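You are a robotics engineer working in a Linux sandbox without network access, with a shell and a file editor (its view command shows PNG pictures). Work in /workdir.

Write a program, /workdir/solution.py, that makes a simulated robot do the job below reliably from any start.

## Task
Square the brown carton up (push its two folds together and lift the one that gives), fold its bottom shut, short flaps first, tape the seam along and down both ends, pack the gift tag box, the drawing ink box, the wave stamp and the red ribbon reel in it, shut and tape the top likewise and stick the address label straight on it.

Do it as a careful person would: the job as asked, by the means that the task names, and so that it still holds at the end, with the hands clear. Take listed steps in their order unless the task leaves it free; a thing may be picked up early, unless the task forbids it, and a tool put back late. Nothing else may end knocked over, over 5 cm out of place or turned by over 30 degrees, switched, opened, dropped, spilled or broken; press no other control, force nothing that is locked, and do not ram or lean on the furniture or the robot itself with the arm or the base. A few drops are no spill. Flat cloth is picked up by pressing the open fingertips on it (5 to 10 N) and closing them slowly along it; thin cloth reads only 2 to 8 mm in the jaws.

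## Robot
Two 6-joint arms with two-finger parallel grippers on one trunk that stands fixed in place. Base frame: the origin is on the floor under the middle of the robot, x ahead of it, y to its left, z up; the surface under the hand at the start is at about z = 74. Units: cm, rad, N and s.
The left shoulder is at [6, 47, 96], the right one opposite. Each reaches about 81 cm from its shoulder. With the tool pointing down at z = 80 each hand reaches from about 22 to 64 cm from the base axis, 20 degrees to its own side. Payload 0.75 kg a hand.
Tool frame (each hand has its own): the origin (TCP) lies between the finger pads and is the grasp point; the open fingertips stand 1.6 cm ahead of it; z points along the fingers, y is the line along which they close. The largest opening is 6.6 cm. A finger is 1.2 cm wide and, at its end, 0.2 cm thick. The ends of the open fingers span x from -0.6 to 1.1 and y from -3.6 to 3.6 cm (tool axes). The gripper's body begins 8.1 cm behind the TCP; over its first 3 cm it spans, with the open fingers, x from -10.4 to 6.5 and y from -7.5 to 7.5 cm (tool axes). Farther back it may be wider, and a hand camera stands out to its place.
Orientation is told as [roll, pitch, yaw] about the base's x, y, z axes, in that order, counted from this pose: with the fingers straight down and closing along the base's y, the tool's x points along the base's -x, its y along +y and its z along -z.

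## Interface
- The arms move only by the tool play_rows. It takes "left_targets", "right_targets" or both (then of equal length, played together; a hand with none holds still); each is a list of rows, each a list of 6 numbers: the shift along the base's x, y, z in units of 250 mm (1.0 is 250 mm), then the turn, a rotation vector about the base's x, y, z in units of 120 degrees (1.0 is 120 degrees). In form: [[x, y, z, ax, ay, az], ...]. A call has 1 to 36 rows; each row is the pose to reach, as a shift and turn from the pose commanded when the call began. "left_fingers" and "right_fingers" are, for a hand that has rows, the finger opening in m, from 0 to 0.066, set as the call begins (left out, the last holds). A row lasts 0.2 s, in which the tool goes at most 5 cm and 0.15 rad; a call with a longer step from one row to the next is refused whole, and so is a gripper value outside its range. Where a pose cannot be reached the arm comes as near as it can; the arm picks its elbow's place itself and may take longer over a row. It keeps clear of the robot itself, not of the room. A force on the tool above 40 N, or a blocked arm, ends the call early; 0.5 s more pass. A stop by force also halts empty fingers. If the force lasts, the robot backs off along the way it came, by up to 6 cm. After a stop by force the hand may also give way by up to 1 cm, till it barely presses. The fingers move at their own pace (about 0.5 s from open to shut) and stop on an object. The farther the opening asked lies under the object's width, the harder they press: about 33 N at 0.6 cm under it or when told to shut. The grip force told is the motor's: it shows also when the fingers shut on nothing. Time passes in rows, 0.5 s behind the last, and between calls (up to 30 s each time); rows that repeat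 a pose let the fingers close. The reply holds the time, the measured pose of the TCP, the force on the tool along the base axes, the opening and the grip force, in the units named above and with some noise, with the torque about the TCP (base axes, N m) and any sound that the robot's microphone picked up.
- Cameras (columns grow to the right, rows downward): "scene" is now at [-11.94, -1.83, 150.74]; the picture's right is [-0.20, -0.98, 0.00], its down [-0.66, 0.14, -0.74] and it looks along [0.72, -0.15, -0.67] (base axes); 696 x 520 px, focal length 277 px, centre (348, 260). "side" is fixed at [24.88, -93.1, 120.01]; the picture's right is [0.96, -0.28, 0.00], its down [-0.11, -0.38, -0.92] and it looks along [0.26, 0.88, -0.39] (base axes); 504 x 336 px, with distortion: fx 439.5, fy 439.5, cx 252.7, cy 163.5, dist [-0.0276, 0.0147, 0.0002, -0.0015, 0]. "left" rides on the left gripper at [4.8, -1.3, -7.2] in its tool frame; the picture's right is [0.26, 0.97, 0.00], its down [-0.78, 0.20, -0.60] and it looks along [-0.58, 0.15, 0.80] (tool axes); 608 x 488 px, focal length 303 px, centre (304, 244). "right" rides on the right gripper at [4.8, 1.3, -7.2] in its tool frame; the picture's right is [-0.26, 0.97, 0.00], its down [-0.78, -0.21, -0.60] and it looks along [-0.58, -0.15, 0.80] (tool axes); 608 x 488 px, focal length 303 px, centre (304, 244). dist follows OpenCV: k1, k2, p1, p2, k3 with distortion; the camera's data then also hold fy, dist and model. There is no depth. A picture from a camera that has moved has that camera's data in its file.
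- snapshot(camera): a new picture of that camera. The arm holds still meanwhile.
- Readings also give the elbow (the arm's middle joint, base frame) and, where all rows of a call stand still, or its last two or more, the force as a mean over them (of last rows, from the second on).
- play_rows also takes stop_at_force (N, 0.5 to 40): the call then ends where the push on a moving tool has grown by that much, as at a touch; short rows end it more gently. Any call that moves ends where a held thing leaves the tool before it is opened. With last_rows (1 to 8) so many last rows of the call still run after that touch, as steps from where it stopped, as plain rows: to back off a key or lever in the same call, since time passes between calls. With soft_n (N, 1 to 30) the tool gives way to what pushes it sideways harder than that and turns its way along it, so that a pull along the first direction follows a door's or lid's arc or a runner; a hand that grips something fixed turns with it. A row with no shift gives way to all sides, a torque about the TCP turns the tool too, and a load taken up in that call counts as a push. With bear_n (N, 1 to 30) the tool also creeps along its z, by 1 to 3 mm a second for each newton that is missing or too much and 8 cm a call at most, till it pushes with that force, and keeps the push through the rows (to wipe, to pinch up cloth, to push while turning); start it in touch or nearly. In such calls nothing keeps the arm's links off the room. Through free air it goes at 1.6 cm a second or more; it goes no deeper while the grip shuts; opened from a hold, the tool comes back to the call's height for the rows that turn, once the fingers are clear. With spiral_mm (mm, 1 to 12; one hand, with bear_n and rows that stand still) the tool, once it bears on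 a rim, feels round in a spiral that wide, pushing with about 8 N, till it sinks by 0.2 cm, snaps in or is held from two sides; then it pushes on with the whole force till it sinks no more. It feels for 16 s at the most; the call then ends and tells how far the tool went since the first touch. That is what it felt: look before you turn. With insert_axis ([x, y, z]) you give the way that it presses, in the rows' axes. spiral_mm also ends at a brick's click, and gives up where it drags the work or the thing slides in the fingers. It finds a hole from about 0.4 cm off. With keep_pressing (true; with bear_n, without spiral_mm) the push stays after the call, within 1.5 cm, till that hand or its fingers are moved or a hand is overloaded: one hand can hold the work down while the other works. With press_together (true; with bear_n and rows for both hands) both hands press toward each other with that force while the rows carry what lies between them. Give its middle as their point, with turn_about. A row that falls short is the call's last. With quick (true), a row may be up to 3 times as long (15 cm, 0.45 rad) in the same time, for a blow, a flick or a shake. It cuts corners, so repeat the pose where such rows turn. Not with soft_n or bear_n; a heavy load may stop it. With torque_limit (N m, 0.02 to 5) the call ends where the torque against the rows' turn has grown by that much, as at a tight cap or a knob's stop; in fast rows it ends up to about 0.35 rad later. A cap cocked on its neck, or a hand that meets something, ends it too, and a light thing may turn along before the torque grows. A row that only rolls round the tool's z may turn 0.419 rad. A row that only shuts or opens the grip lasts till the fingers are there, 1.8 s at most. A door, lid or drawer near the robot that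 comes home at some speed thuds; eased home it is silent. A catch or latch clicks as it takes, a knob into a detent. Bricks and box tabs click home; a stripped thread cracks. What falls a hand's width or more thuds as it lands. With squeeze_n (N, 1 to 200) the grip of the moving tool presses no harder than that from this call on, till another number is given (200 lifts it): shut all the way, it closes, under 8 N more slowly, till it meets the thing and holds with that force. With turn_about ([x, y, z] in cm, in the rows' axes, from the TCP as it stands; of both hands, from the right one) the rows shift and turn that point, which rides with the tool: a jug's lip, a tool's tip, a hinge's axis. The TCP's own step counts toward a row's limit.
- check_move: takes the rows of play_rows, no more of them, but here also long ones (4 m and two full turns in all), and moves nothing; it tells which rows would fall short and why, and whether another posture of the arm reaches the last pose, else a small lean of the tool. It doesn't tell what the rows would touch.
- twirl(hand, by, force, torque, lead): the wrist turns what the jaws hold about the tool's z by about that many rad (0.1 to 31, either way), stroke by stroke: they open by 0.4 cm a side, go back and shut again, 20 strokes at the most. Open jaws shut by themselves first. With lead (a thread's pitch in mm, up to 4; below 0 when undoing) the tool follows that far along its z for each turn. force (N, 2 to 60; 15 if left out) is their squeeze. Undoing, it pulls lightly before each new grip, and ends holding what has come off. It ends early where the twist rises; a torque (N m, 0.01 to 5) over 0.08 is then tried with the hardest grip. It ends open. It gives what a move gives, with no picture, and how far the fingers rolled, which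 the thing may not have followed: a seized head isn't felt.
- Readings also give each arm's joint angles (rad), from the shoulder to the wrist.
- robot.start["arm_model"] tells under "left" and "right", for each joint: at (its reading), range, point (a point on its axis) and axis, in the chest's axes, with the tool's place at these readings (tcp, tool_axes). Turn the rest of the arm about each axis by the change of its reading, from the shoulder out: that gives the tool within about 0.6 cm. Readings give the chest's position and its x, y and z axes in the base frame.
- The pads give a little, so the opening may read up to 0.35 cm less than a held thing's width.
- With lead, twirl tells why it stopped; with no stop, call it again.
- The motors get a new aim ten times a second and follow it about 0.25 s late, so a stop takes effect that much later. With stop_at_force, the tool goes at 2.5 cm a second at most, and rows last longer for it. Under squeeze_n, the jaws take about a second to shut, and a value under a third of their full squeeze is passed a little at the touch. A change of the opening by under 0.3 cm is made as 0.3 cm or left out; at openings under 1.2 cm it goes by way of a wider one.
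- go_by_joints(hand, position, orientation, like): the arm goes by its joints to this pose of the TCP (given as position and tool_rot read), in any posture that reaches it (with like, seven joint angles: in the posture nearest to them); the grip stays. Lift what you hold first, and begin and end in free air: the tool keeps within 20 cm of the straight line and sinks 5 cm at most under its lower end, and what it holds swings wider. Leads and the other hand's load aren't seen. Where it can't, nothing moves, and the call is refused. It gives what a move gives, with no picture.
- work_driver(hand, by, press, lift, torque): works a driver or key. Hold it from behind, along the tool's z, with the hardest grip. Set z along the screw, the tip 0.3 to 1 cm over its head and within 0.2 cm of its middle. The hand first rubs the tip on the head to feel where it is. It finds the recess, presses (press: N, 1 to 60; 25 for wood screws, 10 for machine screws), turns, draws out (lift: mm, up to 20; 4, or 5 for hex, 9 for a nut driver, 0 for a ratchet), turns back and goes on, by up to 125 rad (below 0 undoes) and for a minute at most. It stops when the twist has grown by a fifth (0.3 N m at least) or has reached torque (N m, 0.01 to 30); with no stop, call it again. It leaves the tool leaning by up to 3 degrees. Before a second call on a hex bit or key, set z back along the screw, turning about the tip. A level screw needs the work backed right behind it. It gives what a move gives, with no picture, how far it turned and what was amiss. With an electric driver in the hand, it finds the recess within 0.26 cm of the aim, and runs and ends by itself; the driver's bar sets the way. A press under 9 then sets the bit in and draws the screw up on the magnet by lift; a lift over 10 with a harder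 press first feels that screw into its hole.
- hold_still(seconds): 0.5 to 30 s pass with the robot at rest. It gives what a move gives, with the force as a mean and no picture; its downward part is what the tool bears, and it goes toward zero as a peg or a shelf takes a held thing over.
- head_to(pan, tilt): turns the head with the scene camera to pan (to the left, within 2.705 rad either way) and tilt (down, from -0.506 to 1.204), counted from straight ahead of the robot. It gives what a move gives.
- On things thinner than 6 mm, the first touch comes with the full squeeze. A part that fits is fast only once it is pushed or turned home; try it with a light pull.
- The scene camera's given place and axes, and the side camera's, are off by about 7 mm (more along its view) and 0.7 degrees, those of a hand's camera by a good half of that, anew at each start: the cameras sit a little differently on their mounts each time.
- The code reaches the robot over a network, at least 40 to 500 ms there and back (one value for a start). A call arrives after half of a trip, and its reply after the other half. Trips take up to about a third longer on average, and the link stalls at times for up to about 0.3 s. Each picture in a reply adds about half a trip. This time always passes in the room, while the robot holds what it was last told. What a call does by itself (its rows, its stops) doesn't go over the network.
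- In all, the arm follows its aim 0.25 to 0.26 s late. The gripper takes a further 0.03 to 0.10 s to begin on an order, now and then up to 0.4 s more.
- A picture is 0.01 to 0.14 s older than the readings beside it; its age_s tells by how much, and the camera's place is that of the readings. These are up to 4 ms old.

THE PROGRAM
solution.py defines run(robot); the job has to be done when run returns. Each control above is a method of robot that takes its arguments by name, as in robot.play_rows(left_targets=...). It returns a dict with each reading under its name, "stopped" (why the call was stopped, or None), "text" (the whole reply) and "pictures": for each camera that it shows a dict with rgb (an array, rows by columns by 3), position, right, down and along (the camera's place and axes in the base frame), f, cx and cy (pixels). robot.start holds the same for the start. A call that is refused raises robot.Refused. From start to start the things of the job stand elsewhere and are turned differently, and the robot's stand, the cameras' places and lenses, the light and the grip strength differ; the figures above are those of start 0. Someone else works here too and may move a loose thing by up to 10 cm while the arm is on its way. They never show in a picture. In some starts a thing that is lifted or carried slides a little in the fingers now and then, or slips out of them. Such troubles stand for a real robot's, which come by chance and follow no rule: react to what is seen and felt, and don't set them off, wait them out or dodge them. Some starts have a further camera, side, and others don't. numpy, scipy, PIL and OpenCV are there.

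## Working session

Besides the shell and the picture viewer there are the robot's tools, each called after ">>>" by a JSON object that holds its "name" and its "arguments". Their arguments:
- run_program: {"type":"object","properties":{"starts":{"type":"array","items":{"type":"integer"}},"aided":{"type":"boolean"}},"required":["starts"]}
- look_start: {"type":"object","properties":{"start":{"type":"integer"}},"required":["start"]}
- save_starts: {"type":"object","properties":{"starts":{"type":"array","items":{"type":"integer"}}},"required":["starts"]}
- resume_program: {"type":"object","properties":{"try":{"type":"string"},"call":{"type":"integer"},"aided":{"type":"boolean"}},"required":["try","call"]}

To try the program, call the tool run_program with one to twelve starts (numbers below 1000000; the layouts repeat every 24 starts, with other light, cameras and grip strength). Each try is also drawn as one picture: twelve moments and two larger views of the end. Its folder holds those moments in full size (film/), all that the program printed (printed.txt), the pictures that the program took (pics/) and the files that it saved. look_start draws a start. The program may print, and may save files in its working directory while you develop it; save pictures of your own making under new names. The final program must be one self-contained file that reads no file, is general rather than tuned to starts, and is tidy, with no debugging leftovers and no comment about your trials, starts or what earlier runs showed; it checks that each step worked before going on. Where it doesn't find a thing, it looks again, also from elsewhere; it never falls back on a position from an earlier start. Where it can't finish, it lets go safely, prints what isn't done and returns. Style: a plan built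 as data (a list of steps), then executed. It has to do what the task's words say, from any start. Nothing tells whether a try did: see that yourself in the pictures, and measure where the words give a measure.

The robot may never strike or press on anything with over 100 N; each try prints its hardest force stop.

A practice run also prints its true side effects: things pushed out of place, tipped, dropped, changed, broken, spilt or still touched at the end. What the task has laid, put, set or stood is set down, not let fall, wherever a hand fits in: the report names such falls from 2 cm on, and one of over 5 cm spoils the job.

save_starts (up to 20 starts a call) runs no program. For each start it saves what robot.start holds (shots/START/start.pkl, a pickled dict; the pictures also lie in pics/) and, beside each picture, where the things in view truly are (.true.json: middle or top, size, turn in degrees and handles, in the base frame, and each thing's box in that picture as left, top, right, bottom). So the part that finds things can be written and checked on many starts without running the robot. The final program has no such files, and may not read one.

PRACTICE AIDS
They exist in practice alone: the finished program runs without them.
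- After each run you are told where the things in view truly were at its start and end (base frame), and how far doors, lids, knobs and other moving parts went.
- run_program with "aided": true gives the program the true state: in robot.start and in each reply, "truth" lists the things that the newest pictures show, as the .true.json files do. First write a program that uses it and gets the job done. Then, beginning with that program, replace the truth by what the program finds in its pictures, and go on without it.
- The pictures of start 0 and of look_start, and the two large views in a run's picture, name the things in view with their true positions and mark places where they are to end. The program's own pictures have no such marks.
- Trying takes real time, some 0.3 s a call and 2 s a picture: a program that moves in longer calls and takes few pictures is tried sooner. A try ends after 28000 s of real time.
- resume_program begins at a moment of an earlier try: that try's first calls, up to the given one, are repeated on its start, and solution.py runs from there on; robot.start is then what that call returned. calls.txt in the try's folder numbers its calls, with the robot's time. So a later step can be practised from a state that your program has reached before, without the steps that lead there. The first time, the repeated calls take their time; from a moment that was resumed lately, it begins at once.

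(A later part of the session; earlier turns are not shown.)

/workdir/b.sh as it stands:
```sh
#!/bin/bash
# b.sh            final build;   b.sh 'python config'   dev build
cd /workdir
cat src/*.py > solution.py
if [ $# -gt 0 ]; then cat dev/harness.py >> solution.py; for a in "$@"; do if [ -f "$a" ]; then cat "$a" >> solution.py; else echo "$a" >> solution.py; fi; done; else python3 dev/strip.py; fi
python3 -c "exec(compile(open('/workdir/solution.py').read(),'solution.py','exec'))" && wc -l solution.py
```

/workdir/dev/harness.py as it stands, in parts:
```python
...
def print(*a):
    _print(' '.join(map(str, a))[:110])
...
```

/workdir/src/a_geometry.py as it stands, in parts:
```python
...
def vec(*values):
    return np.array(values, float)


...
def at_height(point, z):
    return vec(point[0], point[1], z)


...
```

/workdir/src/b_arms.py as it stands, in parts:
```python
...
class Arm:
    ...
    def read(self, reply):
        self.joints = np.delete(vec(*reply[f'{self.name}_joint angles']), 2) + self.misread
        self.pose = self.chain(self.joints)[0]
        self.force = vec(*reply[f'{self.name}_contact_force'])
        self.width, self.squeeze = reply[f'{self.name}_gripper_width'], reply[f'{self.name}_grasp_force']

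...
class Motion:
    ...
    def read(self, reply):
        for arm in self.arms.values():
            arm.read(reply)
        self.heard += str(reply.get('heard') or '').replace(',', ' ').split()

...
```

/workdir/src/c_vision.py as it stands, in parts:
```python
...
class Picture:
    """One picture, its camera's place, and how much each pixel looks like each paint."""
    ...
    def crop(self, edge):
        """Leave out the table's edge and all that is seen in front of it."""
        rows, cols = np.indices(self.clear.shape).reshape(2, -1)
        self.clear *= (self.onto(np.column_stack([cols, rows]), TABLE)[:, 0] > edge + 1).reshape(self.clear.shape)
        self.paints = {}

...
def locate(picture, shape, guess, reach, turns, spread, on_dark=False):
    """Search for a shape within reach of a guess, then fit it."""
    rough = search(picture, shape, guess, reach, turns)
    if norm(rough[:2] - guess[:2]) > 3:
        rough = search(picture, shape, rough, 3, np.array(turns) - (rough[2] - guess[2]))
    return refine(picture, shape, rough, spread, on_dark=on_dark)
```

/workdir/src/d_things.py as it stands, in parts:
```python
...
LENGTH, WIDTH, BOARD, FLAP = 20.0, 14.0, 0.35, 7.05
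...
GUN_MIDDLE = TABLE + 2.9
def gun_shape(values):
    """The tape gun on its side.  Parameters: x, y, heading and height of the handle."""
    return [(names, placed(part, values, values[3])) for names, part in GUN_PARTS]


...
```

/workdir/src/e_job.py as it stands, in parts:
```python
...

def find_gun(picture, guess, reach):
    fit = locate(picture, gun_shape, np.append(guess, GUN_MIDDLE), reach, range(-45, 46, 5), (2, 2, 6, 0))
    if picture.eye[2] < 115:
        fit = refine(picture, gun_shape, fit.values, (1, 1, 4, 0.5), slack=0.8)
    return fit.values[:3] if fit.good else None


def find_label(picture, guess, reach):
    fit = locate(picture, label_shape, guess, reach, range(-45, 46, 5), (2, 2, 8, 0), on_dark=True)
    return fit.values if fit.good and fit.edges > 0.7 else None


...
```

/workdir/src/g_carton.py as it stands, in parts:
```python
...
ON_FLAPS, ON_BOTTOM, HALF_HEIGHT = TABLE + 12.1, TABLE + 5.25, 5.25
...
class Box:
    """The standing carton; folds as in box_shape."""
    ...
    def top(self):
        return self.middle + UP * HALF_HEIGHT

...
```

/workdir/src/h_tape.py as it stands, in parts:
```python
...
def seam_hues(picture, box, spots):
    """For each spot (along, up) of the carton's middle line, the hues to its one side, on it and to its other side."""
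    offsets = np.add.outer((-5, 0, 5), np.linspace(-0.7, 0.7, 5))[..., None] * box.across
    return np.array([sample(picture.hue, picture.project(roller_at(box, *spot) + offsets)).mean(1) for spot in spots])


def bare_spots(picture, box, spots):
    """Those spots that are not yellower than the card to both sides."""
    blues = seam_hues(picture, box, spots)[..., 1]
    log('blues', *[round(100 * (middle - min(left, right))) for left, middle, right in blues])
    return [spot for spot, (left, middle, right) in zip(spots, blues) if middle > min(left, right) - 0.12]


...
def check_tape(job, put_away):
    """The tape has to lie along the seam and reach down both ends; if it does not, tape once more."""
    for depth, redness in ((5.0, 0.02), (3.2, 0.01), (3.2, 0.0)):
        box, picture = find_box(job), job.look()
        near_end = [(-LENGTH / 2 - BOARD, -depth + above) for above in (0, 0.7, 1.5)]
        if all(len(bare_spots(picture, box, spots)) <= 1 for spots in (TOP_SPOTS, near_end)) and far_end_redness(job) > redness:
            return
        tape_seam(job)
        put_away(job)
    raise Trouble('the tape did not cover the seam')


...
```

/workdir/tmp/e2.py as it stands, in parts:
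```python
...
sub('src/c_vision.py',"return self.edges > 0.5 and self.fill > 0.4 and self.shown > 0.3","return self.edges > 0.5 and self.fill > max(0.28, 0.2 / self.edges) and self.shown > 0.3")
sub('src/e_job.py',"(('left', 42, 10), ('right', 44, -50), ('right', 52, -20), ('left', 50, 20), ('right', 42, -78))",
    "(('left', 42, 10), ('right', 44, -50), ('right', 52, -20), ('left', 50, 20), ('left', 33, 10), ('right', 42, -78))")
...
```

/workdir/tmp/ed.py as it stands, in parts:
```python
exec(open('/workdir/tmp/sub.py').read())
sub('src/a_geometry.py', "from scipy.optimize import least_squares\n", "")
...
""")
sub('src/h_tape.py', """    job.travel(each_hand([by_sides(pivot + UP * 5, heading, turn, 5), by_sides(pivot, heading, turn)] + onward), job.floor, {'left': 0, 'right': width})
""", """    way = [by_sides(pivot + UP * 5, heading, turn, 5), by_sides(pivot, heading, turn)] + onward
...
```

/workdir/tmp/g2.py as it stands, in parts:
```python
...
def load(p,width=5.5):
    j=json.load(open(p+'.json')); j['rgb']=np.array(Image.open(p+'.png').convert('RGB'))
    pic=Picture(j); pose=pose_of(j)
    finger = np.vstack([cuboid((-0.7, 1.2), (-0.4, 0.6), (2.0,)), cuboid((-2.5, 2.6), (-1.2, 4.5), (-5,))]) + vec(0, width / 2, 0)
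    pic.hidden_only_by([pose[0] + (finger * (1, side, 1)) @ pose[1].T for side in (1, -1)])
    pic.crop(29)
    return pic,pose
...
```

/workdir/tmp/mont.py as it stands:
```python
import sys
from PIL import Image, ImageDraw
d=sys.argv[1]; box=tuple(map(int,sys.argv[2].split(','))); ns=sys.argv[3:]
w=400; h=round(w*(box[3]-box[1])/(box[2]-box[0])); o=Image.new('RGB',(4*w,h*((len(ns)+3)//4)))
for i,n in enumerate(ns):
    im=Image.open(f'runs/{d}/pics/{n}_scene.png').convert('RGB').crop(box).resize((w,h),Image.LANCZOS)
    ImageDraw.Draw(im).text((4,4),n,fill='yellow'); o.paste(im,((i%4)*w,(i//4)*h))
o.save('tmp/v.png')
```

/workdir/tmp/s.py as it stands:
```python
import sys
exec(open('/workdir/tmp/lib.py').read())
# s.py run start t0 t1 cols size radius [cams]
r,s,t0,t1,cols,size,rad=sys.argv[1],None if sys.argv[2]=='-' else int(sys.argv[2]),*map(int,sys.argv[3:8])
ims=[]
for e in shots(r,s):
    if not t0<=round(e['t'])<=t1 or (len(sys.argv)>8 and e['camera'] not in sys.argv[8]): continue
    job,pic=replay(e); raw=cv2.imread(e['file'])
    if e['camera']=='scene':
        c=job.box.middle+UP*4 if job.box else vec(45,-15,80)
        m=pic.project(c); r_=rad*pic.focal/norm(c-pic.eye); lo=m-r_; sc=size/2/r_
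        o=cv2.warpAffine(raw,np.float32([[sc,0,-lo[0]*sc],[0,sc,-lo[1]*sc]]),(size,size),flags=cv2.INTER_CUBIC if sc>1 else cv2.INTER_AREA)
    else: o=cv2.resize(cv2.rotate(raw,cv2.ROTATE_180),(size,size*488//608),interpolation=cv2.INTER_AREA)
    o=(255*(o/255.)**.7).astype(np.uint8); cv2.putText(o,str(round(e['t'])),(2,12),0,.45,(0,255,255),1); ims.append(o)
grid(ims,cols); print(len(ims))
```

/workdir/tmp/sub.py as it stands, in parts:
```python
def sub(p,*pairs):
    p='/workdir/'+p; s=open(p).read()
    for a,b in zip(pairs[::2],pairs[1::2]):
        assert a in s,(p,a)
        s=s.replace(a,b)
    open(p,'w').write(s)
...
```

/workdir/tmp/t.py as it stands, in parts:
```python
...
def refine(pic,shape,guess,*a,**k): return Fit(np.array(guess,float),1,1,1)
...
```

View /workdir/runs/096_start1003/film.png

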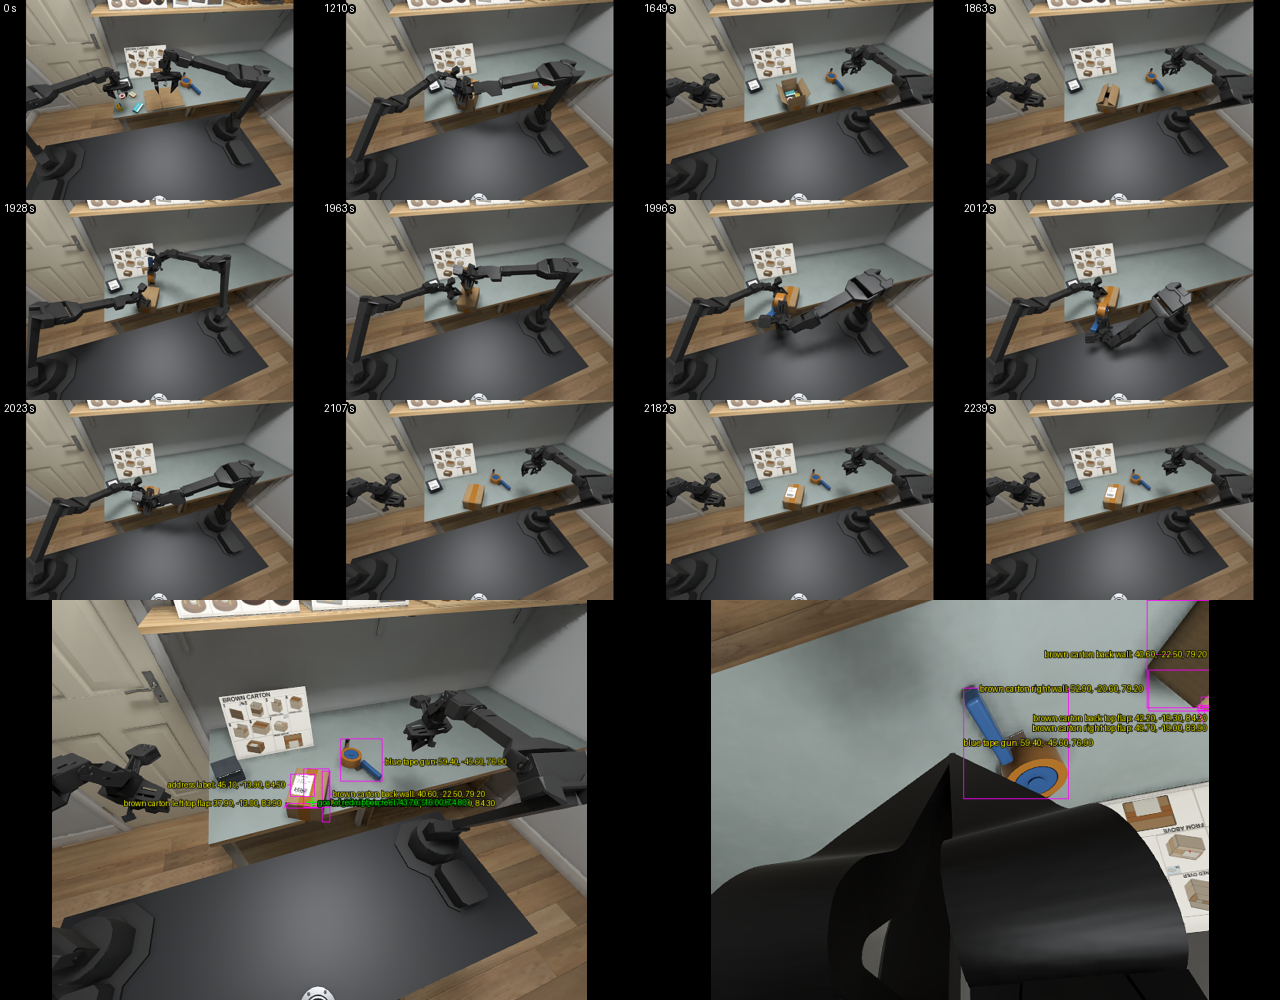

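```bash
cd /workdir; python3 - <<'E'
import sys, glob, json, numpy as np
sys.path.insert(0,'tmp')
from PIL import Image
from g2 import *
# pictures of the left hand near the label feeder show the card best
ps=sorted(glob.glob('runs/096_start1011/pics/*_left.png'),key=lambda p:int(p.split('/')[-1].split('_')[0]))
print([p.split('/')[-1] for p in ps])
o=Image.new('RGB',(1216,976))
for i,p in enumerate([ps[1],ps[4],ps[-2],ps[-1]]): o.paste(Image.open(p).convert('RGB'),((i%2)*608,(i//2)*488))
o.save('tmp/v.png')
E
grep -h "on box" runs/09[3-5]_*/log.txt | awk '{print $4,$5,$6,$7}' | head -0; grep -h "on box" runs/09[3-5]_*/log.txt | cut -c1-110 | awk 'NR%2==0' | head -40
```

```text
['000_left.png', '010_left.png', '014_left.png', '017_left.png', '021_left.png', '108_left.png', '111_left.png', '159_left.png', '162_left.png', '165_left.png', '167_left.png', '210_left.png', '215_left.png', '1070_left.png', '1072_left.png', '1078_left.png', '1081_left.png']
1884 on box -0.1 2.3 1.1 (array([44.7, -14.2, 84.6]), -117.0, 0)
1765 on box 0.4 2.5 0.7 (array([44.6, -14.3, 84.5]), -120.0, 0)
1363 on box 0.5 2.4 0.1 (array([44.2, -14. , 84.5]), -118.0, 0)
1446 on box 0.2 2.2 0.4 (array([44.9, -14.7, 84.5]), -118.0, 0)
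1528 on box 0.1 2.4 1.0 (array([44.7, -14.1, 84.5]), -119.0, 0)
1658 on box 0.0 2.2 2.0 (array([43.9, -14.3, 84.6]), -119.0, 0)
1590 on box 0.5 2.5 1.6 (array([45.7, -13.9, 84.5]), -117.0, 0)
1952 on box 0.4 2.3 3.1 (array([43.9, -14.5, 84.6]), -116.0, 1)
1698 on box 0.5 2.4 0.6 (array([45.5, -14.5, 84.5]), -119.0, 0)
1540 on box 0.3 2.7 0.2 (array([45.6, -14.1, 84.5]), -119.0, 0)
1461 on box 0.0 2.3 0.8 (array([44.1, -14.1, 84.5]), -120.0, 0)
1547 on box -0.3 2.4 0.9 (array([43.7, -14.1, 84.5]), -120.0, 0)
1530 on box 0.5 2.6 0.4 (array([44.8, -14.2, 84.5]), -119.0, 0)
1609 on box 0.4 3.0 0.5 (array([44.6, -14. , 84.5]), -120.0, 0)
1375 on box -0.2 2.4 0.3 (array([43.8, -13.9, 84.5]), -118.0, 0)
1460 on box 0.3 2.6 0.2 (array([44.4, -14.4, 84.6]), -120.0, 0)
1595 on box 0.2 2.6 0.1 (array([44.6, -14.2, 84.6]), -120.0, 0)
1445 on box -0.1 2.3 0.2 (array([44.1, -13.8, 84.5]), -119.0, 0)
1406 on box -0.0 2.4 0.1 (array([43.7, -14. , 84.5]), -118.0, 0)
1791 on box 0.2 1.9 0.1 (array([43.7, -14.7, 84.5]), -119.0, 1)
1441 on box 0.2 2.4 1.1 (array([45.2, -14. , 84.5]), -120.0, 0)
1582 on box 0.0 2.3 0.5 (array([44.2, -14.2, 84.5]), -120.0, 0)
1469 on box -0.4 2.3 0.5 (array([44. , -14. , 84.5]), -118.0, 0)
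1628 on box -0.4 3.1 0.1 (array([44.7, -13.4, 84.5]), -118.0, 0)
1422 on box 0.2 2.5 0.8 (array([44.2, -13.4, 84.5]), -118.0, 0)
1446 on box 0.3 2.4 -0.3 (array([45.3, -14.5, 84.5]), -118.0, 0)
```

View /workdir/tmp/v.png

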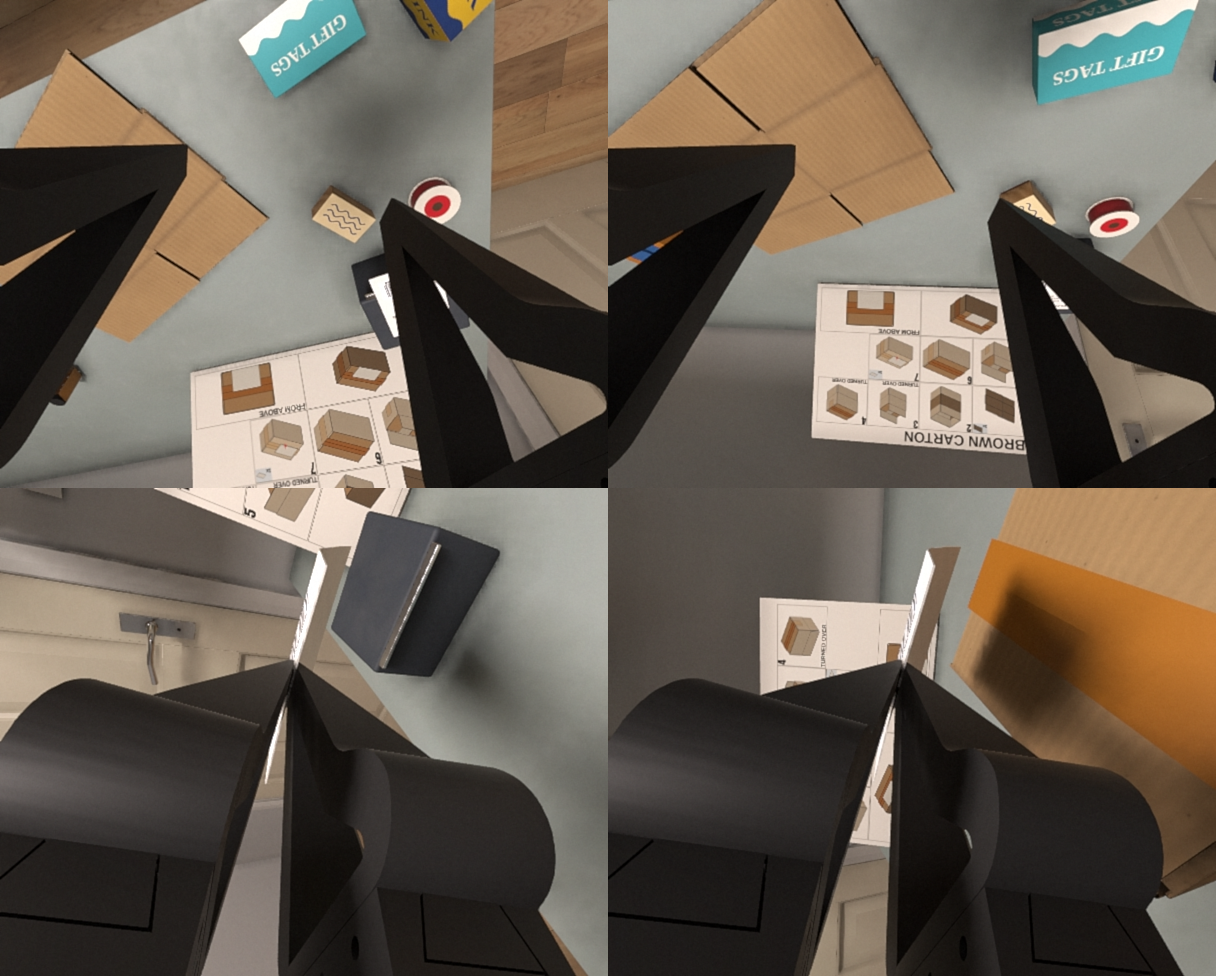

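```bash
cd /workdir; sed -n 205,280p src/g_carton.py; for d in runs/09[0-5]_*; do n=$(grep -c "firmness" $d/log.txt 2>/dev/null); r=$(grep -c " reds " $d/log.txt 2>/dev/null); t=$(grep -c " held " $d/log.txt); echo -n "${d#runs/}:f$n/h$t/r$r  "; done; echo; grep -n "stage -1[12]\|stage -10\|stage -9" runs/095_start134/log.txt | tail -14 | cut -c1-150
```

```text
@dataclass
class Box:
    """The standing carton; folds as in box_shape."""
    middle: np.ndarray
    heading: float
    skew: float = 0.0
    folds: np.ndarray = field(default_factory=lambda: np.zeros(4))

    @property
    def along(self):
        return level(self.heading)

    @property
    def across(self):
        return level(self.heading + 90)

    @property
    def top(self):
        return self.middle + UP * HALF_HEIGHT

    @property
    def on_flaps(self):
        return self.middle[2] > ON_BOTTOM + 1

    def hinge(self, flap):
        """The middle of an upper flap's hinge and the way out of the carton there."""
        sign, across = (1, -1)[flap % 2], level(self.heading + 90 - self.skew)
        if flap < 2:
            return self.middle + across * sign * (WIDTH + BOARD) / 2 + UP * LONG_HINGE, self.across * sign
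        return self.middle + self.along * sign * (LENGTH + BOARD) / 2 + UP * SHORT_HINGE, np.cross(across, UP) * sign


def fit_box(picture, box, reach, turn):
    shape, guess = box_shape(box.middle[2]), vec(*box.middle[:2], box.heading, 0, *box.folds)
    guesses = [search(picture, shape, guess, reach, turns) for turns in ([0], range(-turn, turn + 1, 6))]
    guesses += [guesses[0] + np.eye(8)[2] * turn for turn in (-8, 8)]
    fits = [refine(picture, shape, start, (2, 2, 8, 8, 10, 10, 10, 10), slack=2) for start in guesses]
    return refine(picture, shape, max(fits, key=lambda fit: fit.edges * fit.fill).values, (1, 1, 5, 5, 8, 8, 8, 8), slack=1)


def is_clear(fit):
    log('box', fit.values, fit.edges, fit.fill, fit.shown); tc()
    return fit.good and fit.edges > 0.65


def box_fits(job):
    """Fits of the carton, from what is believed of it to ever wider guesses."""
    box = job.box
    for reach, turn in ((12, 30), (28, 84)):
        picture = job.look()
        for long_folds in (box.folds[:2], (0, 50), (50, 50), (0, 0)):
            yield fit_box(picture, replace(box, folds=vec(*long_folds, *box.folds[2:])), reach, turn)


def find_box(job, park=HANDS):
    if park:
        job.park(*park)
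    fits, copies = itertools.tee(box_fits(job))
    fit = next(filter(is_clear, fits), None) or max(copies, key=lambda fit: (fit.good, fit.edges * fit.fill))
    if not fit.good:
        raise Trouble('the carton is not to be seen')
    job.box = Box(at_height(fit.values, job.box.middle[2]), fit.values[2], fit.values[3], fit.values[4:])
    job.floor = job.box.middle[2] + LONG_HINGE + FLAP * max(0, *map(cosd, job.box.folds)) + 2.5
    return job.box


def check_unmoved(job):
    """With the hands nearly there, make sure that the carton still stands where it was seen."""
    box = job.box
    fit = fit_box(job.look(), box, 12, 30)
    if is_clear(fit) and (norm(fit.values[:2] - box.middle[:2]) > 2.5 or abs(fit.values[2] - box.heading) > 10):
        raise Trouble('the carton has been moved')


def work_spot(job, y):
090_start2:f0/h0/r0  090_start3:f0/h0/r0  090_start5:f0/h0/r0  090_start8:f0/h0/r0  091_start11:f0/h11/r0  091_start13:f0/h5/r0  091_start14:f0/h5/r0  091_start15:f0/h3/r0  091_start17:f0/h5/r0  091_start18:f0/h4/r0  091_start19:f0/h5/r0  091_start20:f0/h7/r0  091_start21:f0/h9/r0  091_start22:f0/h0/r0  091_start23:f0/h5/r0  091_start9:f0/h9/r0  092_start10:f0/h6/r0  092_start14:f0/h4/r0  092_start16:f0/h7/r0  092_start17:f0/h8/r0  092_start18:f0/h10/r0  092_start2:f0/h5/r0  092_start21:f0/h8/r0  092_start22:f0/h6/r0  092_start23:f0/h6/r0  092_start4:f0/h8/r0  092_start6:f0/h4/r0  092_start8:f0/h8/r0  093_start101:f4/h7/r1  093_start14:f2/h5/r2  093_start17:f0/h4/r0  093_start18:f4/h10/r2  093_start21:f0/h2/r0  093_start22:f2/h8/r2  093_start23:f3/h8/r2  093_start4:f13/h10/r0  093_start6:f2/h5/r2  093_start96:f2/h4/r2  093_start97:f0/h3/r0  093_start99:f0/h5/r0  094_start101:f5/h7/r2  094_start11:f2/h7/r2  094_start12:f0/h0/r0  094_start17:f2/h6/r2  094_start18:f3/h4/r0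  094_start21:f5/h7/r2  094_start4:f2/h7/r2  094_start7:f2/h5/r2  094_start9:f2/h6/r2  094_start96:f2/h6/r2  094_start97:f2/h7/r2  094_start99:f4/h5/r1  095_start126:f2/h7/r2  095_start128:f2/h7/r2  095_start130:f2/h9/r2  095_start132:f2/h7/r2  095_start133:f2/h11/r2  095_start134:f2/h7/r2  095_start135:f2/h7/r2  095_start136:f2/h6/r2  095_start139:f2/h5/r2  095_start140:f0/h2/r0  095_start142:f2/h5/r2  095_start143:f2/h11/r2  
246:677 stage -12 -5.8 24 w 2.3 0
464:1261 stage -9 1.3 47 w 2.2 9
467:1262 stage -10.3 1.3 48 w 2.2 10
470:1264 stage -12.8 0.8 51 w 2.2 10
473:1266 stage -12.9 -0.5 53 w 2.2 10
476:1267 stage -11.6 -0.5 55 w 2.2 1
479:1269 stage -11.6 -1.6 57 w 2.2 2
482:1270 stage -11.6 -3 59 w 2.3 3
486:1272 stage -11.6 -4.4 61 w 2.3 5
489:1273 stage -11.6 -5.8 61 w 2.3 6
492:1276 stage -11.6 -5.8 46 w 2.3 0
495:1278 stage -11.6 -5.8 36 w 2.3 0
497:1279 stage -11.8 -5.8 30 w 2.3 0
499:1281 stage -12 -5.8 24 w 2.3 0
```

```bash
cd /workdir; for d in runs/09[345]_*; do echo "${d#runs/} $(grep "stage -1[12]" $d/log.txt | awk '{printf "%s%s", ($3=="-12.8"?" |":" "), $NF}')"; done | cut -c1-170; grep -n "heard" src/b_arms.py; grep -h -i "snap\|rip" runs/095_start134/trace.txt | tail -12 | cut -c1-200
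```

```text
093_start101  |12 12 0 0 0 0 0 0 0 0 0 0 0 1 1 1 |11 11 1 2 3 3 3 0 0 0 0 |10 10 0 0 0 0 1 2 3 3 0 0 0 1 |11 12 0 0 0 0 0 0 0 0 0 2 2 0 0 0 0
093_start14  |11 11 0 1 2 2 2 0 0 0 0 |10 10 1 2 3 5 6 0 0 0 0
093_start17 
093_start18  |12 12 0 0 0 0 1 2 3 3 0 1 1 |12 12 0 0 0 0 0 0 0 0 0 0 0 1 1 1 |11 11 1 1 1 1 1 0 0 0 0 |11 11 1 2 3 5 5 0 0 0 0
093_start21 
093_start22  |9 9 0 1 2 2 2 0 0 0 0 |11 11 1 2 3 5 6 0 0 0 0
093_start23  |10 10 1 2 2 3 3 0 0 0 0 |9 9 1 2 2 5 6 0 1 1
093_start4  |9 9 0 0 0 0 0 0 0 0 0 0 0 1 1 1
093_start6  |10 10 1 2 3 3 3 0 0 0 0 |11 11 1 2 3 5 6 0 0 0 0
093_start96  |11 11 1 2 3 3 3 0 0 0 0 |11 11 1 2 3 5 6 0 0 0 0
093_start97 
093_start99 
094_start101  |12 12 1 2 3 3 3 0 0 0 0 |11 11 0 1 2 4 5 0 0 0 0
094_start11  |11 11 1 2 3 3 3 0 0 0 0 |8 8 1 2 3 5 6 0 1 1
094_start12 
094_start17  |10 10 0 1 1 2 2 0 1 1 |9 9 1 2 3 5 6 0 0 0 0
094_start18 
094_start21  |10 10 1 1 2 2 2 0 0 0 0 |10 10 1 1 4 5 5 1 1 1 1
094_start4  |11 11 1 2 3 3 3 0 0 0 0 |12 12 0 1 4 5 5 0 0 0 0
094_start7  |11 11 1 2 3 3 3 0 0 0 0 |9 9 0 1 2 4 4 0 0 0 0
094_start9  |11 11 1 2 3 3 3 0 0 0 0 |11 11 1 2 3 5 6 0 1 1
094_start96  |11 11 1 2 3 3 3 0 0 0 0 |11 11 1 2 3 5 6 0 0 0 0
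094_start97  |10 10 1 2 3 3 3 0 0 0 0 |10 10 1 2 3 5 6 0 0 0 0
094_start99  |11 11 1 2 3 3 3 0 0 0 0
095_start126  |12 12 1 2 3 3 3 0 0 0 0 |10 10 1 2 3 5 6 0 0 0 0
095_start128  |11 11 1 2 3 3 3 0 0 0 0 |11 11 1 2 3 5 6 0 0 0 0
095_start130  |11 11 0 0 0 1 2 3 3 3 0 0 0 0 |9 9 1 2 3 5 6 0 0 0 0
095_start132  |12 12 1 2 3 3 3 0 0 0 0 |11 11 1 2 3 5 6 0 0 0 0
095_start133  |11 11 1 1 2 2 2 0 0 0 0 |11 11 1 2 3 5 6 0 0 0 0
095_start134  |9 9 1 2 3 3 3 0 0 0 0 |10 10 1 2 3 5 6 0 0 0 0
095_start135  |11 11 1 1 2 2 2 0 0 0 0 |12 12 1 1 4 5 5 0 0 0 0
095_start136  |11 11 1 1 2 2 2 0 0 0 0 |11 11 1 2 3 5 6 0 0 0 0
095_start139  |11 11 1 2 3 3 3 0 0 0 0 |12 12 0 0 0 1 2 3 5 6 0 0 0 0
095_start140 
095_start142  |10 10 1 2 3 3 3 0 0 0 0 |12 12 1 2 3 5 5 0 0 0 0
095_start143  |10 10 0 1 2 2 2 0 0 0 0 |9 9 0 1 2 4 5 0 0 0 0
169:        self.heard = []
177:        self.heard += str(reply.get('heard') or '').replace(',', ' ').split()
686 930 pick>grip>stay R [47.3 -70.8 76.4] d[0.3 -0.2 -0.1] F[-1 1 3] w3.93
704 952 pack>grip>stay R [39.9 -12.4 77.1] d[0 -0.2 0.1] F[-2 -2 4] w5.12
720 972 pick>grip>stay R [42 -77.6 76.1] d[0 -0.2 -0.1] F[-2 2 0] w5.08
734 991 pack>grip>stay R [43.9 -12 78.5] d[0.3 0.1 0.9] F[-2 -2 10] w6.24
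744 1006 swing>grip>stay R [34.2 -14.9 89 ] d[-0.1 -0 -0.3] F[-0 -0 3] w0.25
746 1013 swing>grip>stay R [48 -24 89] d[-0 0 -0.1] F[-3 -2 0] w3.04
804 1097 swing>grip>stay R [34.6 -18.8 88.4] d[0.1 0.1 -0 ] F[-2 -2 -0] w0.25
806 1102 swing>grip>stay R [39.7 -18 88.4] d[0.1 0 -0.1] F[-2 -1 1] w3.04
863 1182 take_gun>grip>stay R [51.5 -62.9 76.4] d[-0.1 -0.1 -0.1] F[-3 1 2] w2.18
966 1303 lay_gun>grip>stay R [50.9 -60.4 77 ] d[-0.3 -0 -0.2] F[-3 1 3] w5.48
1005 1360 take_label>grip>stay L [59.1 9.6 82.9] d[0.2 -0.1 0.2] F[-10 6 6] w0.0
1021 1385 lay_label>grip>stay L [39.8 -10.9 85.6] d[0.2 -0.1 0.7] F[-1 2 2] w1.18
```

```bash
cd /workdir; python3 - <<'E'
exec(open('/workdir/tmp/sub.py').read())
sub('src/e_job.py','''def find_gun(picture, guess, reach):
    fit = locate(picture, gun_shape, np.append(guess, GUN_MIDDLE), reach, range(-45, 46, 5), (2, 2, 6, 0))
    if picture.eye[2] < 115:
        fit = refine(picture, gun_shape, fit.values, (1, 1, 4, 0.5), slack=0.8)
    return fit.values[:3] if fit.good else None
''','''def find_gun(picture, guess, reach):
    """The round roll tells no heading, so a fit counts only if the handle shows as well."""
    for turn in (45, 15):
        fit = locate(picture, gun_shape, np.append(guess, GUN_MIDDLE), reach, range(-turn, turn + 1, 5), (2, 2, 6, 0))
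        if picture.eye[2] < 115:
            fit = refine(picture, gun_shape, fit.values, (1, 1, 4, 0.5), slack=0.8)
        handle = refine(picture, lambda values: gun_shape(values)[:1], fit.values, (0.5, 0.5, 2, 0), slack=0.8)
        if fit.good and min(handle.edges, handle.fill) > 0.3:
            return fit.values[:3]
    return None
''')
sub('src/h_tape.py','''[(-LENGTH / 2 - BOARD, -depth + above) for above in (0, 0.7, 1.5)]''','''[(-LENGTH / 2 - BOARD, -below) for below in np.arange(depth, 1.3, -0.6)]''')
E
./b.sh; python3 dev/lint.py
cat > tmp/c1.py <<'E'
import sys; sys.path.insert(0,'tmp')
from g2 import *
import s
def one(d):
    ps=sorted(glob.glob(d+'/pics/*_scene.png'),key=lambda p:int(p.split('/')[-1].split('_')[0]))
    p=ps[-1]
    if 'All steps' not in open(d+'/printed.txt').read(): return ''
    j=json.load(open(p[:-4]+'.json')); j['rgb']=np.array(Image.open(p).convert('RGB')); pic=Picture(j)
    pic.crop(27)
    box=Box(vec(43,-16,ON_BOTTOM),-29,0,np.full(4,90.))
    fit=refine(pic,shut_shape,vec(43,-16,-29,box.top[2]),(2,2,5,0),slack=2.5)
    fit=refine(pic,shut_shape,fit.values,(2,2,5,0),slack=1)
    box=Box(at_height(fit.values,ON_BOTTOM),fit.values[2])
    spots=[(-LENGTH / 2 - BOARD, -below) for below in np.arange(5, 1.3, -0.6)]
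    b=seam_hues(pic,box,spots)[...,1]
    return f"{d[5:]} {fit.edges:.2f} {[round(100*(m-min(l,r))) for l,m,r in b]} bare {len(bare_spots(pic,box,spots))}"
if __name__=='__main__':
    with Pool(2) as P: print('\n'.join(x for x in P.map(one,sorted(glob.glob('runs/09[3-6]_*'))) if x))
E
python3 tmp/c1.py; grep -n -i "stop\|force" runs/096_start1011/calls.txt | head
```

```text
2620 solution.py
longest line 150 over 150: 0
093_start14 0.70 [-61, -60, -64, -63, -58, -58, -63] bare 0
093_start18 0.88 [-17, -21, -23, -28, -29, -31, -33] bare 0
093_start22 0.82 [-22, -24, -26, -29, -30, -31, -42] bare 0
093_start23 0.72 [-62, -60, -61, -63, -62, -62, -62] bare 0
093_start6 0.94 [-21, -23, -24, -26, -28, -30, -34] bare 0
093_start96 0.95 [-18, -22, -25, -28, -30, -30, -34] bare 0
094_start101 0.76 [-61, -63, -66, -64, -64, -66, -70] bare 0
094_start11 0.97 [-23, -26, -31, -34, -37, -40, -42] bare 0
094_start17 0.73 [-57, -58, -60, -59, -60, -59, -61] bare 0
094_start21 0.71 [-53, -54, -56, -56, -57, -55, -57] bare 0
094_start4 1.00 [-19, -21, -23, -25, -28, -30, -34] bare 0
094_start7 0.65 [-24, -29, -32, -35, -37, -39, -40] bare 0
094_start9 0.96 [-21, -22, -25, -29, -31, -32, -35] bare 0
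094_start96 0.81 [-18, -22, -25, -27, -29, -30, -37] bare 0
094_start97 0.99 [-24, -29, -33, -34, -36, -35, -36] bare 0
095_start126 0.92 [-19, -24, -27, -31, -32, -34, -35] bare 0
095_start128 0.87 [-18, -21, -24, -27, -28, -28, -33] bare 0
095_start130 0.82 [-17, -21, -26, -29, -30, -32, -34] bare 0
095_start132 0.87 [-25, -30, -33, -37, -38, -40, -43] bare 0
095_start133 0.93 [-24, -30, -34, -36, -39, -43, -43] bare 0
095_start134 0.72 [-57, -55, -58, -58, -60, -63, -63] bare 0
095_start135 0.96 [-21, -24, -26, -29, -30, -31, -32] bare 0
095_start136 1.00 [-22, -23, -25, -25, -26, -27, -28] bare 0
095_start139 0.68 [-62, -65, -68, -68, -71, -70, -68] bare 0
095_start142 0.79 [-22, -27, -31, -33, -36, -40, -46] bare 0
095_start143 0.62 [-52, -52, -52, -55, -55, -55, -55] bare 0
096_start1000 0.93 [-22, -22, -22, -23, -24, -24, -24] bare 0
096_start1001 0.78 [-52, -53, -53, -53, -55, -55, -57] bare 0
096_start1002 0.96 [-17, -21, -25, -29, -32, -33, -37] bare 0
096_start1003 0.84 [-55, -55, -55, -54, -54, -54, -59] bare 0
096_start1004 0.81 [-22, -27, -32, -36, -39, -37, -37] bare 0
096_start1005 0.78 [-58, -62, -60, -59, -62, -61, -62] bare 0
096_start1006 0.95 [-21, -10, -1, 0, 0, 0, -1] bare 6
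096_start1007 0.66 [-59, -57, -59, -59, -61, -62, -61] bare 0
096_start1008 0.93 [-22, -23, -25, -29, -31, -32, -41] bare 0
096_start1010 0.94 [-23, -26, -29, -31, -33, -35, -40] bare 0
096_start1011 0.66 [-18, -17, -23, -25, -26, -25, -29] bare 0
```

```bash
cd /workdir; ls runs/096_start1011/pics/*.png | xargs -n1 basename | sort -n | awk -F_ '$1>480 && $1<640' | tr '\n' ' '; echo; ls runs/096_start1003/pics/*.png | xargs -n1 basename | sort -n | awk -F_ '$1<760{printf "%s%s ", $1, substr($2,1,1)}'; echo; awk '{d=$2-p; if(d>9) printf "%s:%s(+%.0f) ", $1,$2,d; p=$2}' runs/096_start1003/calls.txt
```

```text
482_scene.png 484_scene.png 486_scene.png 488_scene.png 490_scene.png 499_scene.png 501_scene.png 503_scene.png 505_scene.png 520_scene.png 522_scene.png 524_scene.png 526_scene.png 528_scene.png 530_scene.png 532_scene.png 534_scene.png 536_scene.png 538_scene.png 540_scene.png 542_scene.png 544_scene.png 558_scene.png 559_scene.png 561_right.png 563_scene.png 576_scene.png 585_scene.png 591_scene.png 600_scene.png 606_scene.png 616_scene.png 625_scene.png 634_scene.png 
000l 000r 000s 000s 007s 008s 011l 015l 019l 023l 028r 032r 036r 039r 046s 049r 067s 084s 100s 102l 108l 131r 136r 155l 160l 183r 187r 206l 209l 212l 217l 239r 244r 266l 268l 290r 295r 316s 339s 357s 375s 376s 387s 388s 394s 407s 422s 437s 438s 448s 454s 462s 463s 464s 468s 481s 482s 483s 484s 485s 489s 501s 502s 503s 506r 517s 518s 523s 525s 527s 529s 531s 533s 535s 537s 539s 541s 543s 545s 547s 557s 559s 561s 563s 574s 576s 578s 580s 582s 584s 586s 588s 590s 592s 594s 596s 598s 600s 602s 604s 606s 608s 622s 623s 624s 637s 640r 650s 651s 656s 660s 662s 664s 666s 668s 670s 672s 674s 676s 678s 680s 682s 691s 693s 695s 697s 710s 712s 714s 716s 718s 720s 722s 724s 726s 728s 730s 732s 734s 749s 750s 752r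 754s 
```

```bash
cd /workdir; python3 - <<'E'
from PIL import Image, ImageDraw
L=[('096_start1011',n) for n in (563,576,585,591,600,606,616,625)]+[('096_start1003',n) for n in (622,623,624,637,650,749,750,754)]
w,h=400,330; o=Image.new('RGB',(4*w,h*4))
for i,(d,n) in enumerate(L):
    im=Image.open(f'runs/{d}/pics/{n}_scene.png').convert('RGB').crop((200,120,460,335)).resize((w,h),Image.LANCZOS)
    ImageDraw.Draw(im).text((4,4),f'{d} {n}',fill='yellow'); o.paste(im,((i%4)*w,(i//4)*h))
o.save('tmp/v.png')
E
sed -n 500,600p runs/096_start1011/calls.txt | awk '{printf "%s:%s%s ", $1,$2,substr($4,1,1)}'
```

```text
500:707.1s 501:709.0p 502:709.1s 503:710.6p 504:710.8s 505:712.3p 506:712.4s 507:715.0p 508:716.8p 509:717.8p 510:718.8p 511:721.6p 512:729.5p 513:730.3p 514:732.1p 515:734.2p 516:735.8p 517:737.2p 518:738.7p 519:744.3p 520:744.4s 521:744.9s 522:748.6p 523:748.7s 524:752.5p 525:752.6s 526:757.8p 527:759.5p 528:760.9p 529:762.3p 530:763.9p 531:764.9p 532:766.0p 533:767.0p 534:768.2p 535:769.6p 536:771.1p 537:775.1p 538:775.2s 539:779.6p 540:781.2p 541:782.6p 542:783.6p 543:784.6p 544:786.1p 545:787.7p 546:789.7p 547:789.8s 548:792.2p 549:793.4p 550:794.9p 551:796.5p 552:800.5p 553:800.7s 554:805.3p 555:807.0p 556:808.4p 557:809.4p 558:810.6p 559:812.0p 560:813.6p 561:815.7p 562:815.8s 563:818.3p 564:819.5p 565:821.0p 566:822.6p 567:826.7p 568:826.8s 569:831.2p 570:832.8p 571:834.2p 572:835.2p 573:836.2p 574:837.4p 575:838.8p 576:840.4p 577:842.6p 578:842.7s 579:844.5p 580:845.9p 581:847.1p 582:848.3p 583:850.7p 584:851.6g 585:852.5g 586:856.7p 587:856.8s 588:861.2p 589:862.8p 590:864.3p 591:865.3p 592:866.3p 593:867.7p 594:869.4p 595:871.4p 596:871.5s 597:874.0p 598:875.2p 599:876.6p 600:878.2p 
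```

View /workdir/tmp/v.png

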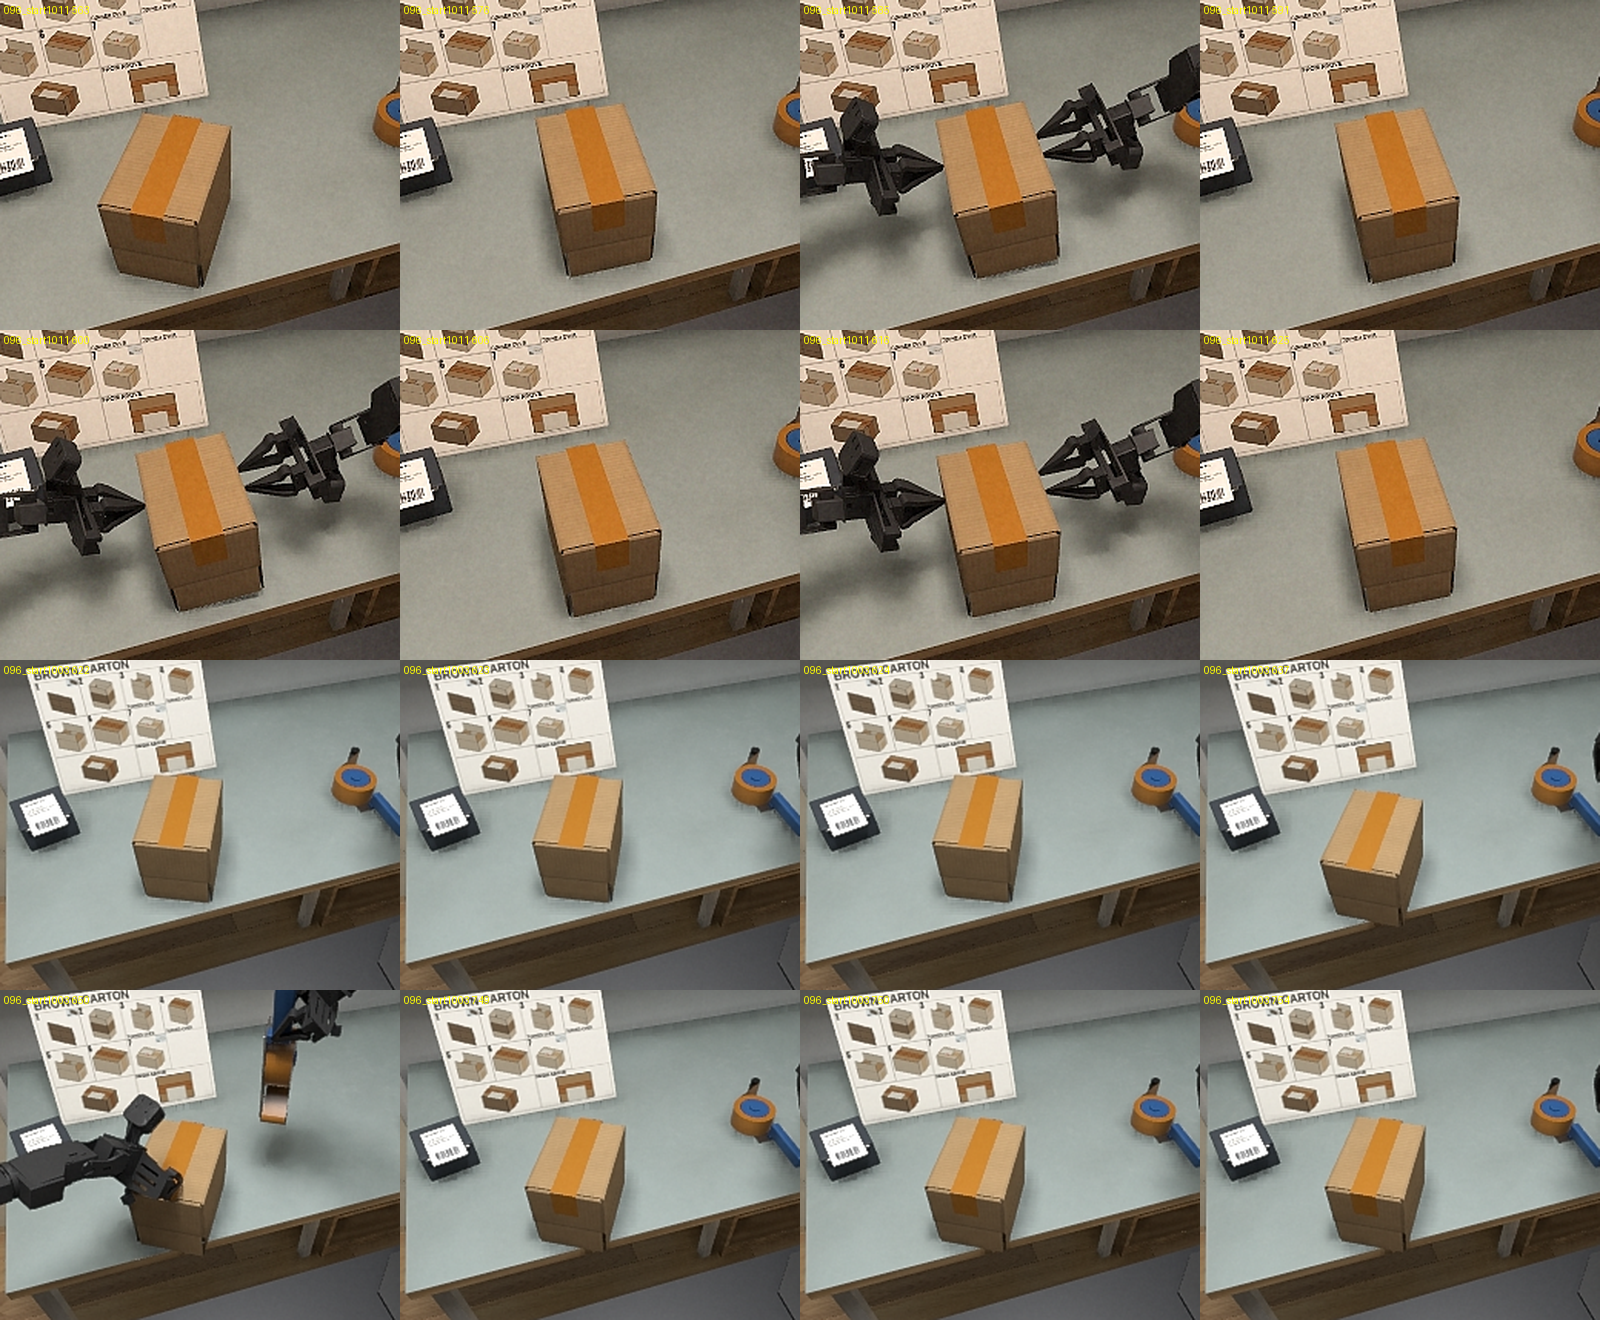

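```bash
cd /workdir; ls runs/096_start1011/pics/*.png | xargs -n1 basename | sort -n | awk -F_ '$1>620 && $1<740{printf "%s%s ", $1, substr($2,1,1)}'; python3 tmp/mont.py 096_start1011 220,150,440,320 576 585 600 616 625 634 $(ls runs/096_start1011/pics/*_scene.png | xargs -n1 basename | sort -n | awk -F_ '$1>634{print $1}' | head -6); echo; grep -h -A1 "risen" runs/09[345]_*/log.txt | grep risen | cut -c1-120
```

```text
625s 634s 640s 649s 655s 663s 672s 673s 674s 683s 684s 687r 692r 707s 722r 724s 727r 729r 
964 risen (np.float64(-0.6), 32, 94) (np.float64(4.9), 52, 93) (np.float64(5.5), 60, 93) (np.float64(5.8), 52, 92)
1026 risen (np.float64(5.4), 69, 95) (np.float64(5.9), 75, 94) (np.float64(6.0), 73, 94) (np.float64(6.2), 72, 94)
782 risen (np.float64(2.9), 35, 95) (np.float64(6.0), 50, 96) (np.float64(6.7), 53, 95) (np.float64(6.8), 56, 94)
679 risen (np.float64(2.7), 37, 93) (np.float64(5.1), 51, 93) (np.float64(6.1), 55, 92) (np.float64(6.3), 56, 91)
776 risen (np.float64(0.4), 43, 96) (np.float64(4.4), 49, 95) (np.float64(5.8), 59, 94) (np.float64(6.0), 57, 94)
841 risen (np.float64(5.0), 62, 94) (np.float64(5.2), 62, 94) (np.float64(5.7), 66, 93) (np.float64(5.8), 61, 93)
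885 risen (np.float64(5.3), 94, 93) (np.float64(5.5), 92, 93) (np.float64(5.7), 91, 93) (np.float64(5.9), 93, 92)
878 risen (np.float64(0.1), 27, 94) (np.float64(4.8), 42, 93) (np.float64(6.4), 53, 92) (np.float64(6.6), 52, 92)
1047 risen (np.float64(5.0), 56, 97) (np.float64(5.2), 56, 96) (np.float64(6.1), 65, 96) (np.float64(6.3), 57, 95)
926 risen (np.float64(4.7), 48, 94) (np.float64(5.0), 49, 94) (np.float64(6.0), 55, 92) (np.float64(6.1), 54, 92)
870 risen (np.float64(5.6), 70, 94) (np.float64(5.8), 74, 93) (np.float64(5.9), 72, 93) (np.float64(6.0), 75, 93)
777 risen (np.float64(4.0), 56, 95) (np.float64(5.7), 67, 95) (np.float64(5.9), 68, 95) (np.float64(6.0), 68, 95)
832 risen (np.float64(3.1), 33, 94) (np.float64(6.0), 55, 95) (np.float64(6.1), 55, 95) (np.float64(6.3), 55, 94)
787 risen (np.float64(4.6), 43, 95) (np.float64(5.4), 44, 95) (np.float64(6.5), 57, 94) (np.float64(6.6), 61, 94)
820 risen (np.float64(4.7), 66, 94) (np.float64(4.8), 65, 94) (np.float64(5.7), 66, 93) (np.float64(5.8), 68, 93)
704 risen (np.float64(5.6), 63, 98) (np.float64(5.7), 61, 97) (np.float64(5.9), 61, 97) (np.float64(6.1), 61, 97)
966 risen (np.float64(-0.1), 93, 94) (np.float64(0.0), 92, 93) (np.float64(0.1), 91, 93) (np.float64(9.5), 44, 70)
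994 risen (np.float64(4.3), 59, 93) (np.float64(4.5), 60, 93) (np.float64(4.7), 65, 93) (np.float64(5.0), 60, 93)
1394 risen (np.float64(-0.3), 95, 95) (np.float64(-0.1), 96, 94) (np.float64(0.1), 98, 94) (np.float64(6.7), 35, 74)
1470 risen (np.float64(-0.2), 97, 95) (np.float64(-0.0), 95, 95) (np.float64(0.1), 95, 95) (np.float64(7.6), 36, 72)
1566 risen (np.float64(-0.2), 100, 95) (np.float64(-0.0), 100, 95) (np.float64(0.1), 100, 95) (np.float64(7.8), 35, 71)
768 risen (np.float64(3.4), 40, 95) (np.float64(5.7), 56, 95) (np.float64(6.0), 61, 95) (np.float64(6.0), 58, 94)
831 risen (np.float64(3.7), 46, 93) (np.float64(5.7), 61, 93) (np.float64(6.6), 60, 92) (np.float64(6.9), 56, 92)
751 risen (np.float64(-0.2), 83, 95) (np.float64(-0.1), 82, 95) (np.float64(3.9), 42, 87) (np.float64(6.3), 39, 82)
775 risen (np.float64(4.6), 47, 96) (np.float64(5.1), 45, 96) (np.float64(6.2), 51, 94) (np.float64(6.2), 51, 93)
750 risen (np.float64(2.4), 32, 93) (np.float64(5.2), 53, 94) (np.float64(6.0), 63, 94) (np.float64(6.2), 64, 93)
953 risen (np.float64(4.3), 49, 95) (np.float64(5.6), 69, 95) (np.float64(5.8), 69, 95) (np.float64(6.5), 60, 94)
752 risen (np.float64(5.4), 62, 96) (np.float64(6.1), 72, 94) (np.float64(6.2), 69, 94) (np.float64(6.3), 68, 94)
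806 risen (np.float64(4.7), 57, 96) (np.float64(5.8), 62, 95) (np.float64(6.2), 62, 95) (np.float64(6.4), 60, 94)
811 risen (np.float64(4.0), 47, 95) (np.float64(4.9), 60, 95) (np.float64(6.2), 61, 93) (np.float64(7.7), 49, 90)
878 risen (np.float64(0.6), 34, 95) (np.float64(4.4), 54, 93) (np.float64(5.2), 50, 92) (np.float64(5.5), 52, 92)
903 risen (np.float64(0.6), 39, 96) (np.float64(4.9), 54, 94) (np.float64(5.1), 55, 94) (np.float64(5.2), 55, 93)
717 risen (np.float64(3.0), 41, 93) (np.float64(5.2), 51, 94) (np.float64(6.2), 55, 92) (np.float64(6.5), 53, 92)
756 risen (np.float64(0.4), 36, 96) (np.float64(4.2), 51, 94) (np.float64(6.2), 50, 93) (np.float64(6.4), 50, 92)
780 risen (np.float64(0.9), 37, 96) (np.float64(4.9), 54, 94) (np.float64(6.2), 51, 93) (np.float64(6.3), 51, 93)
```

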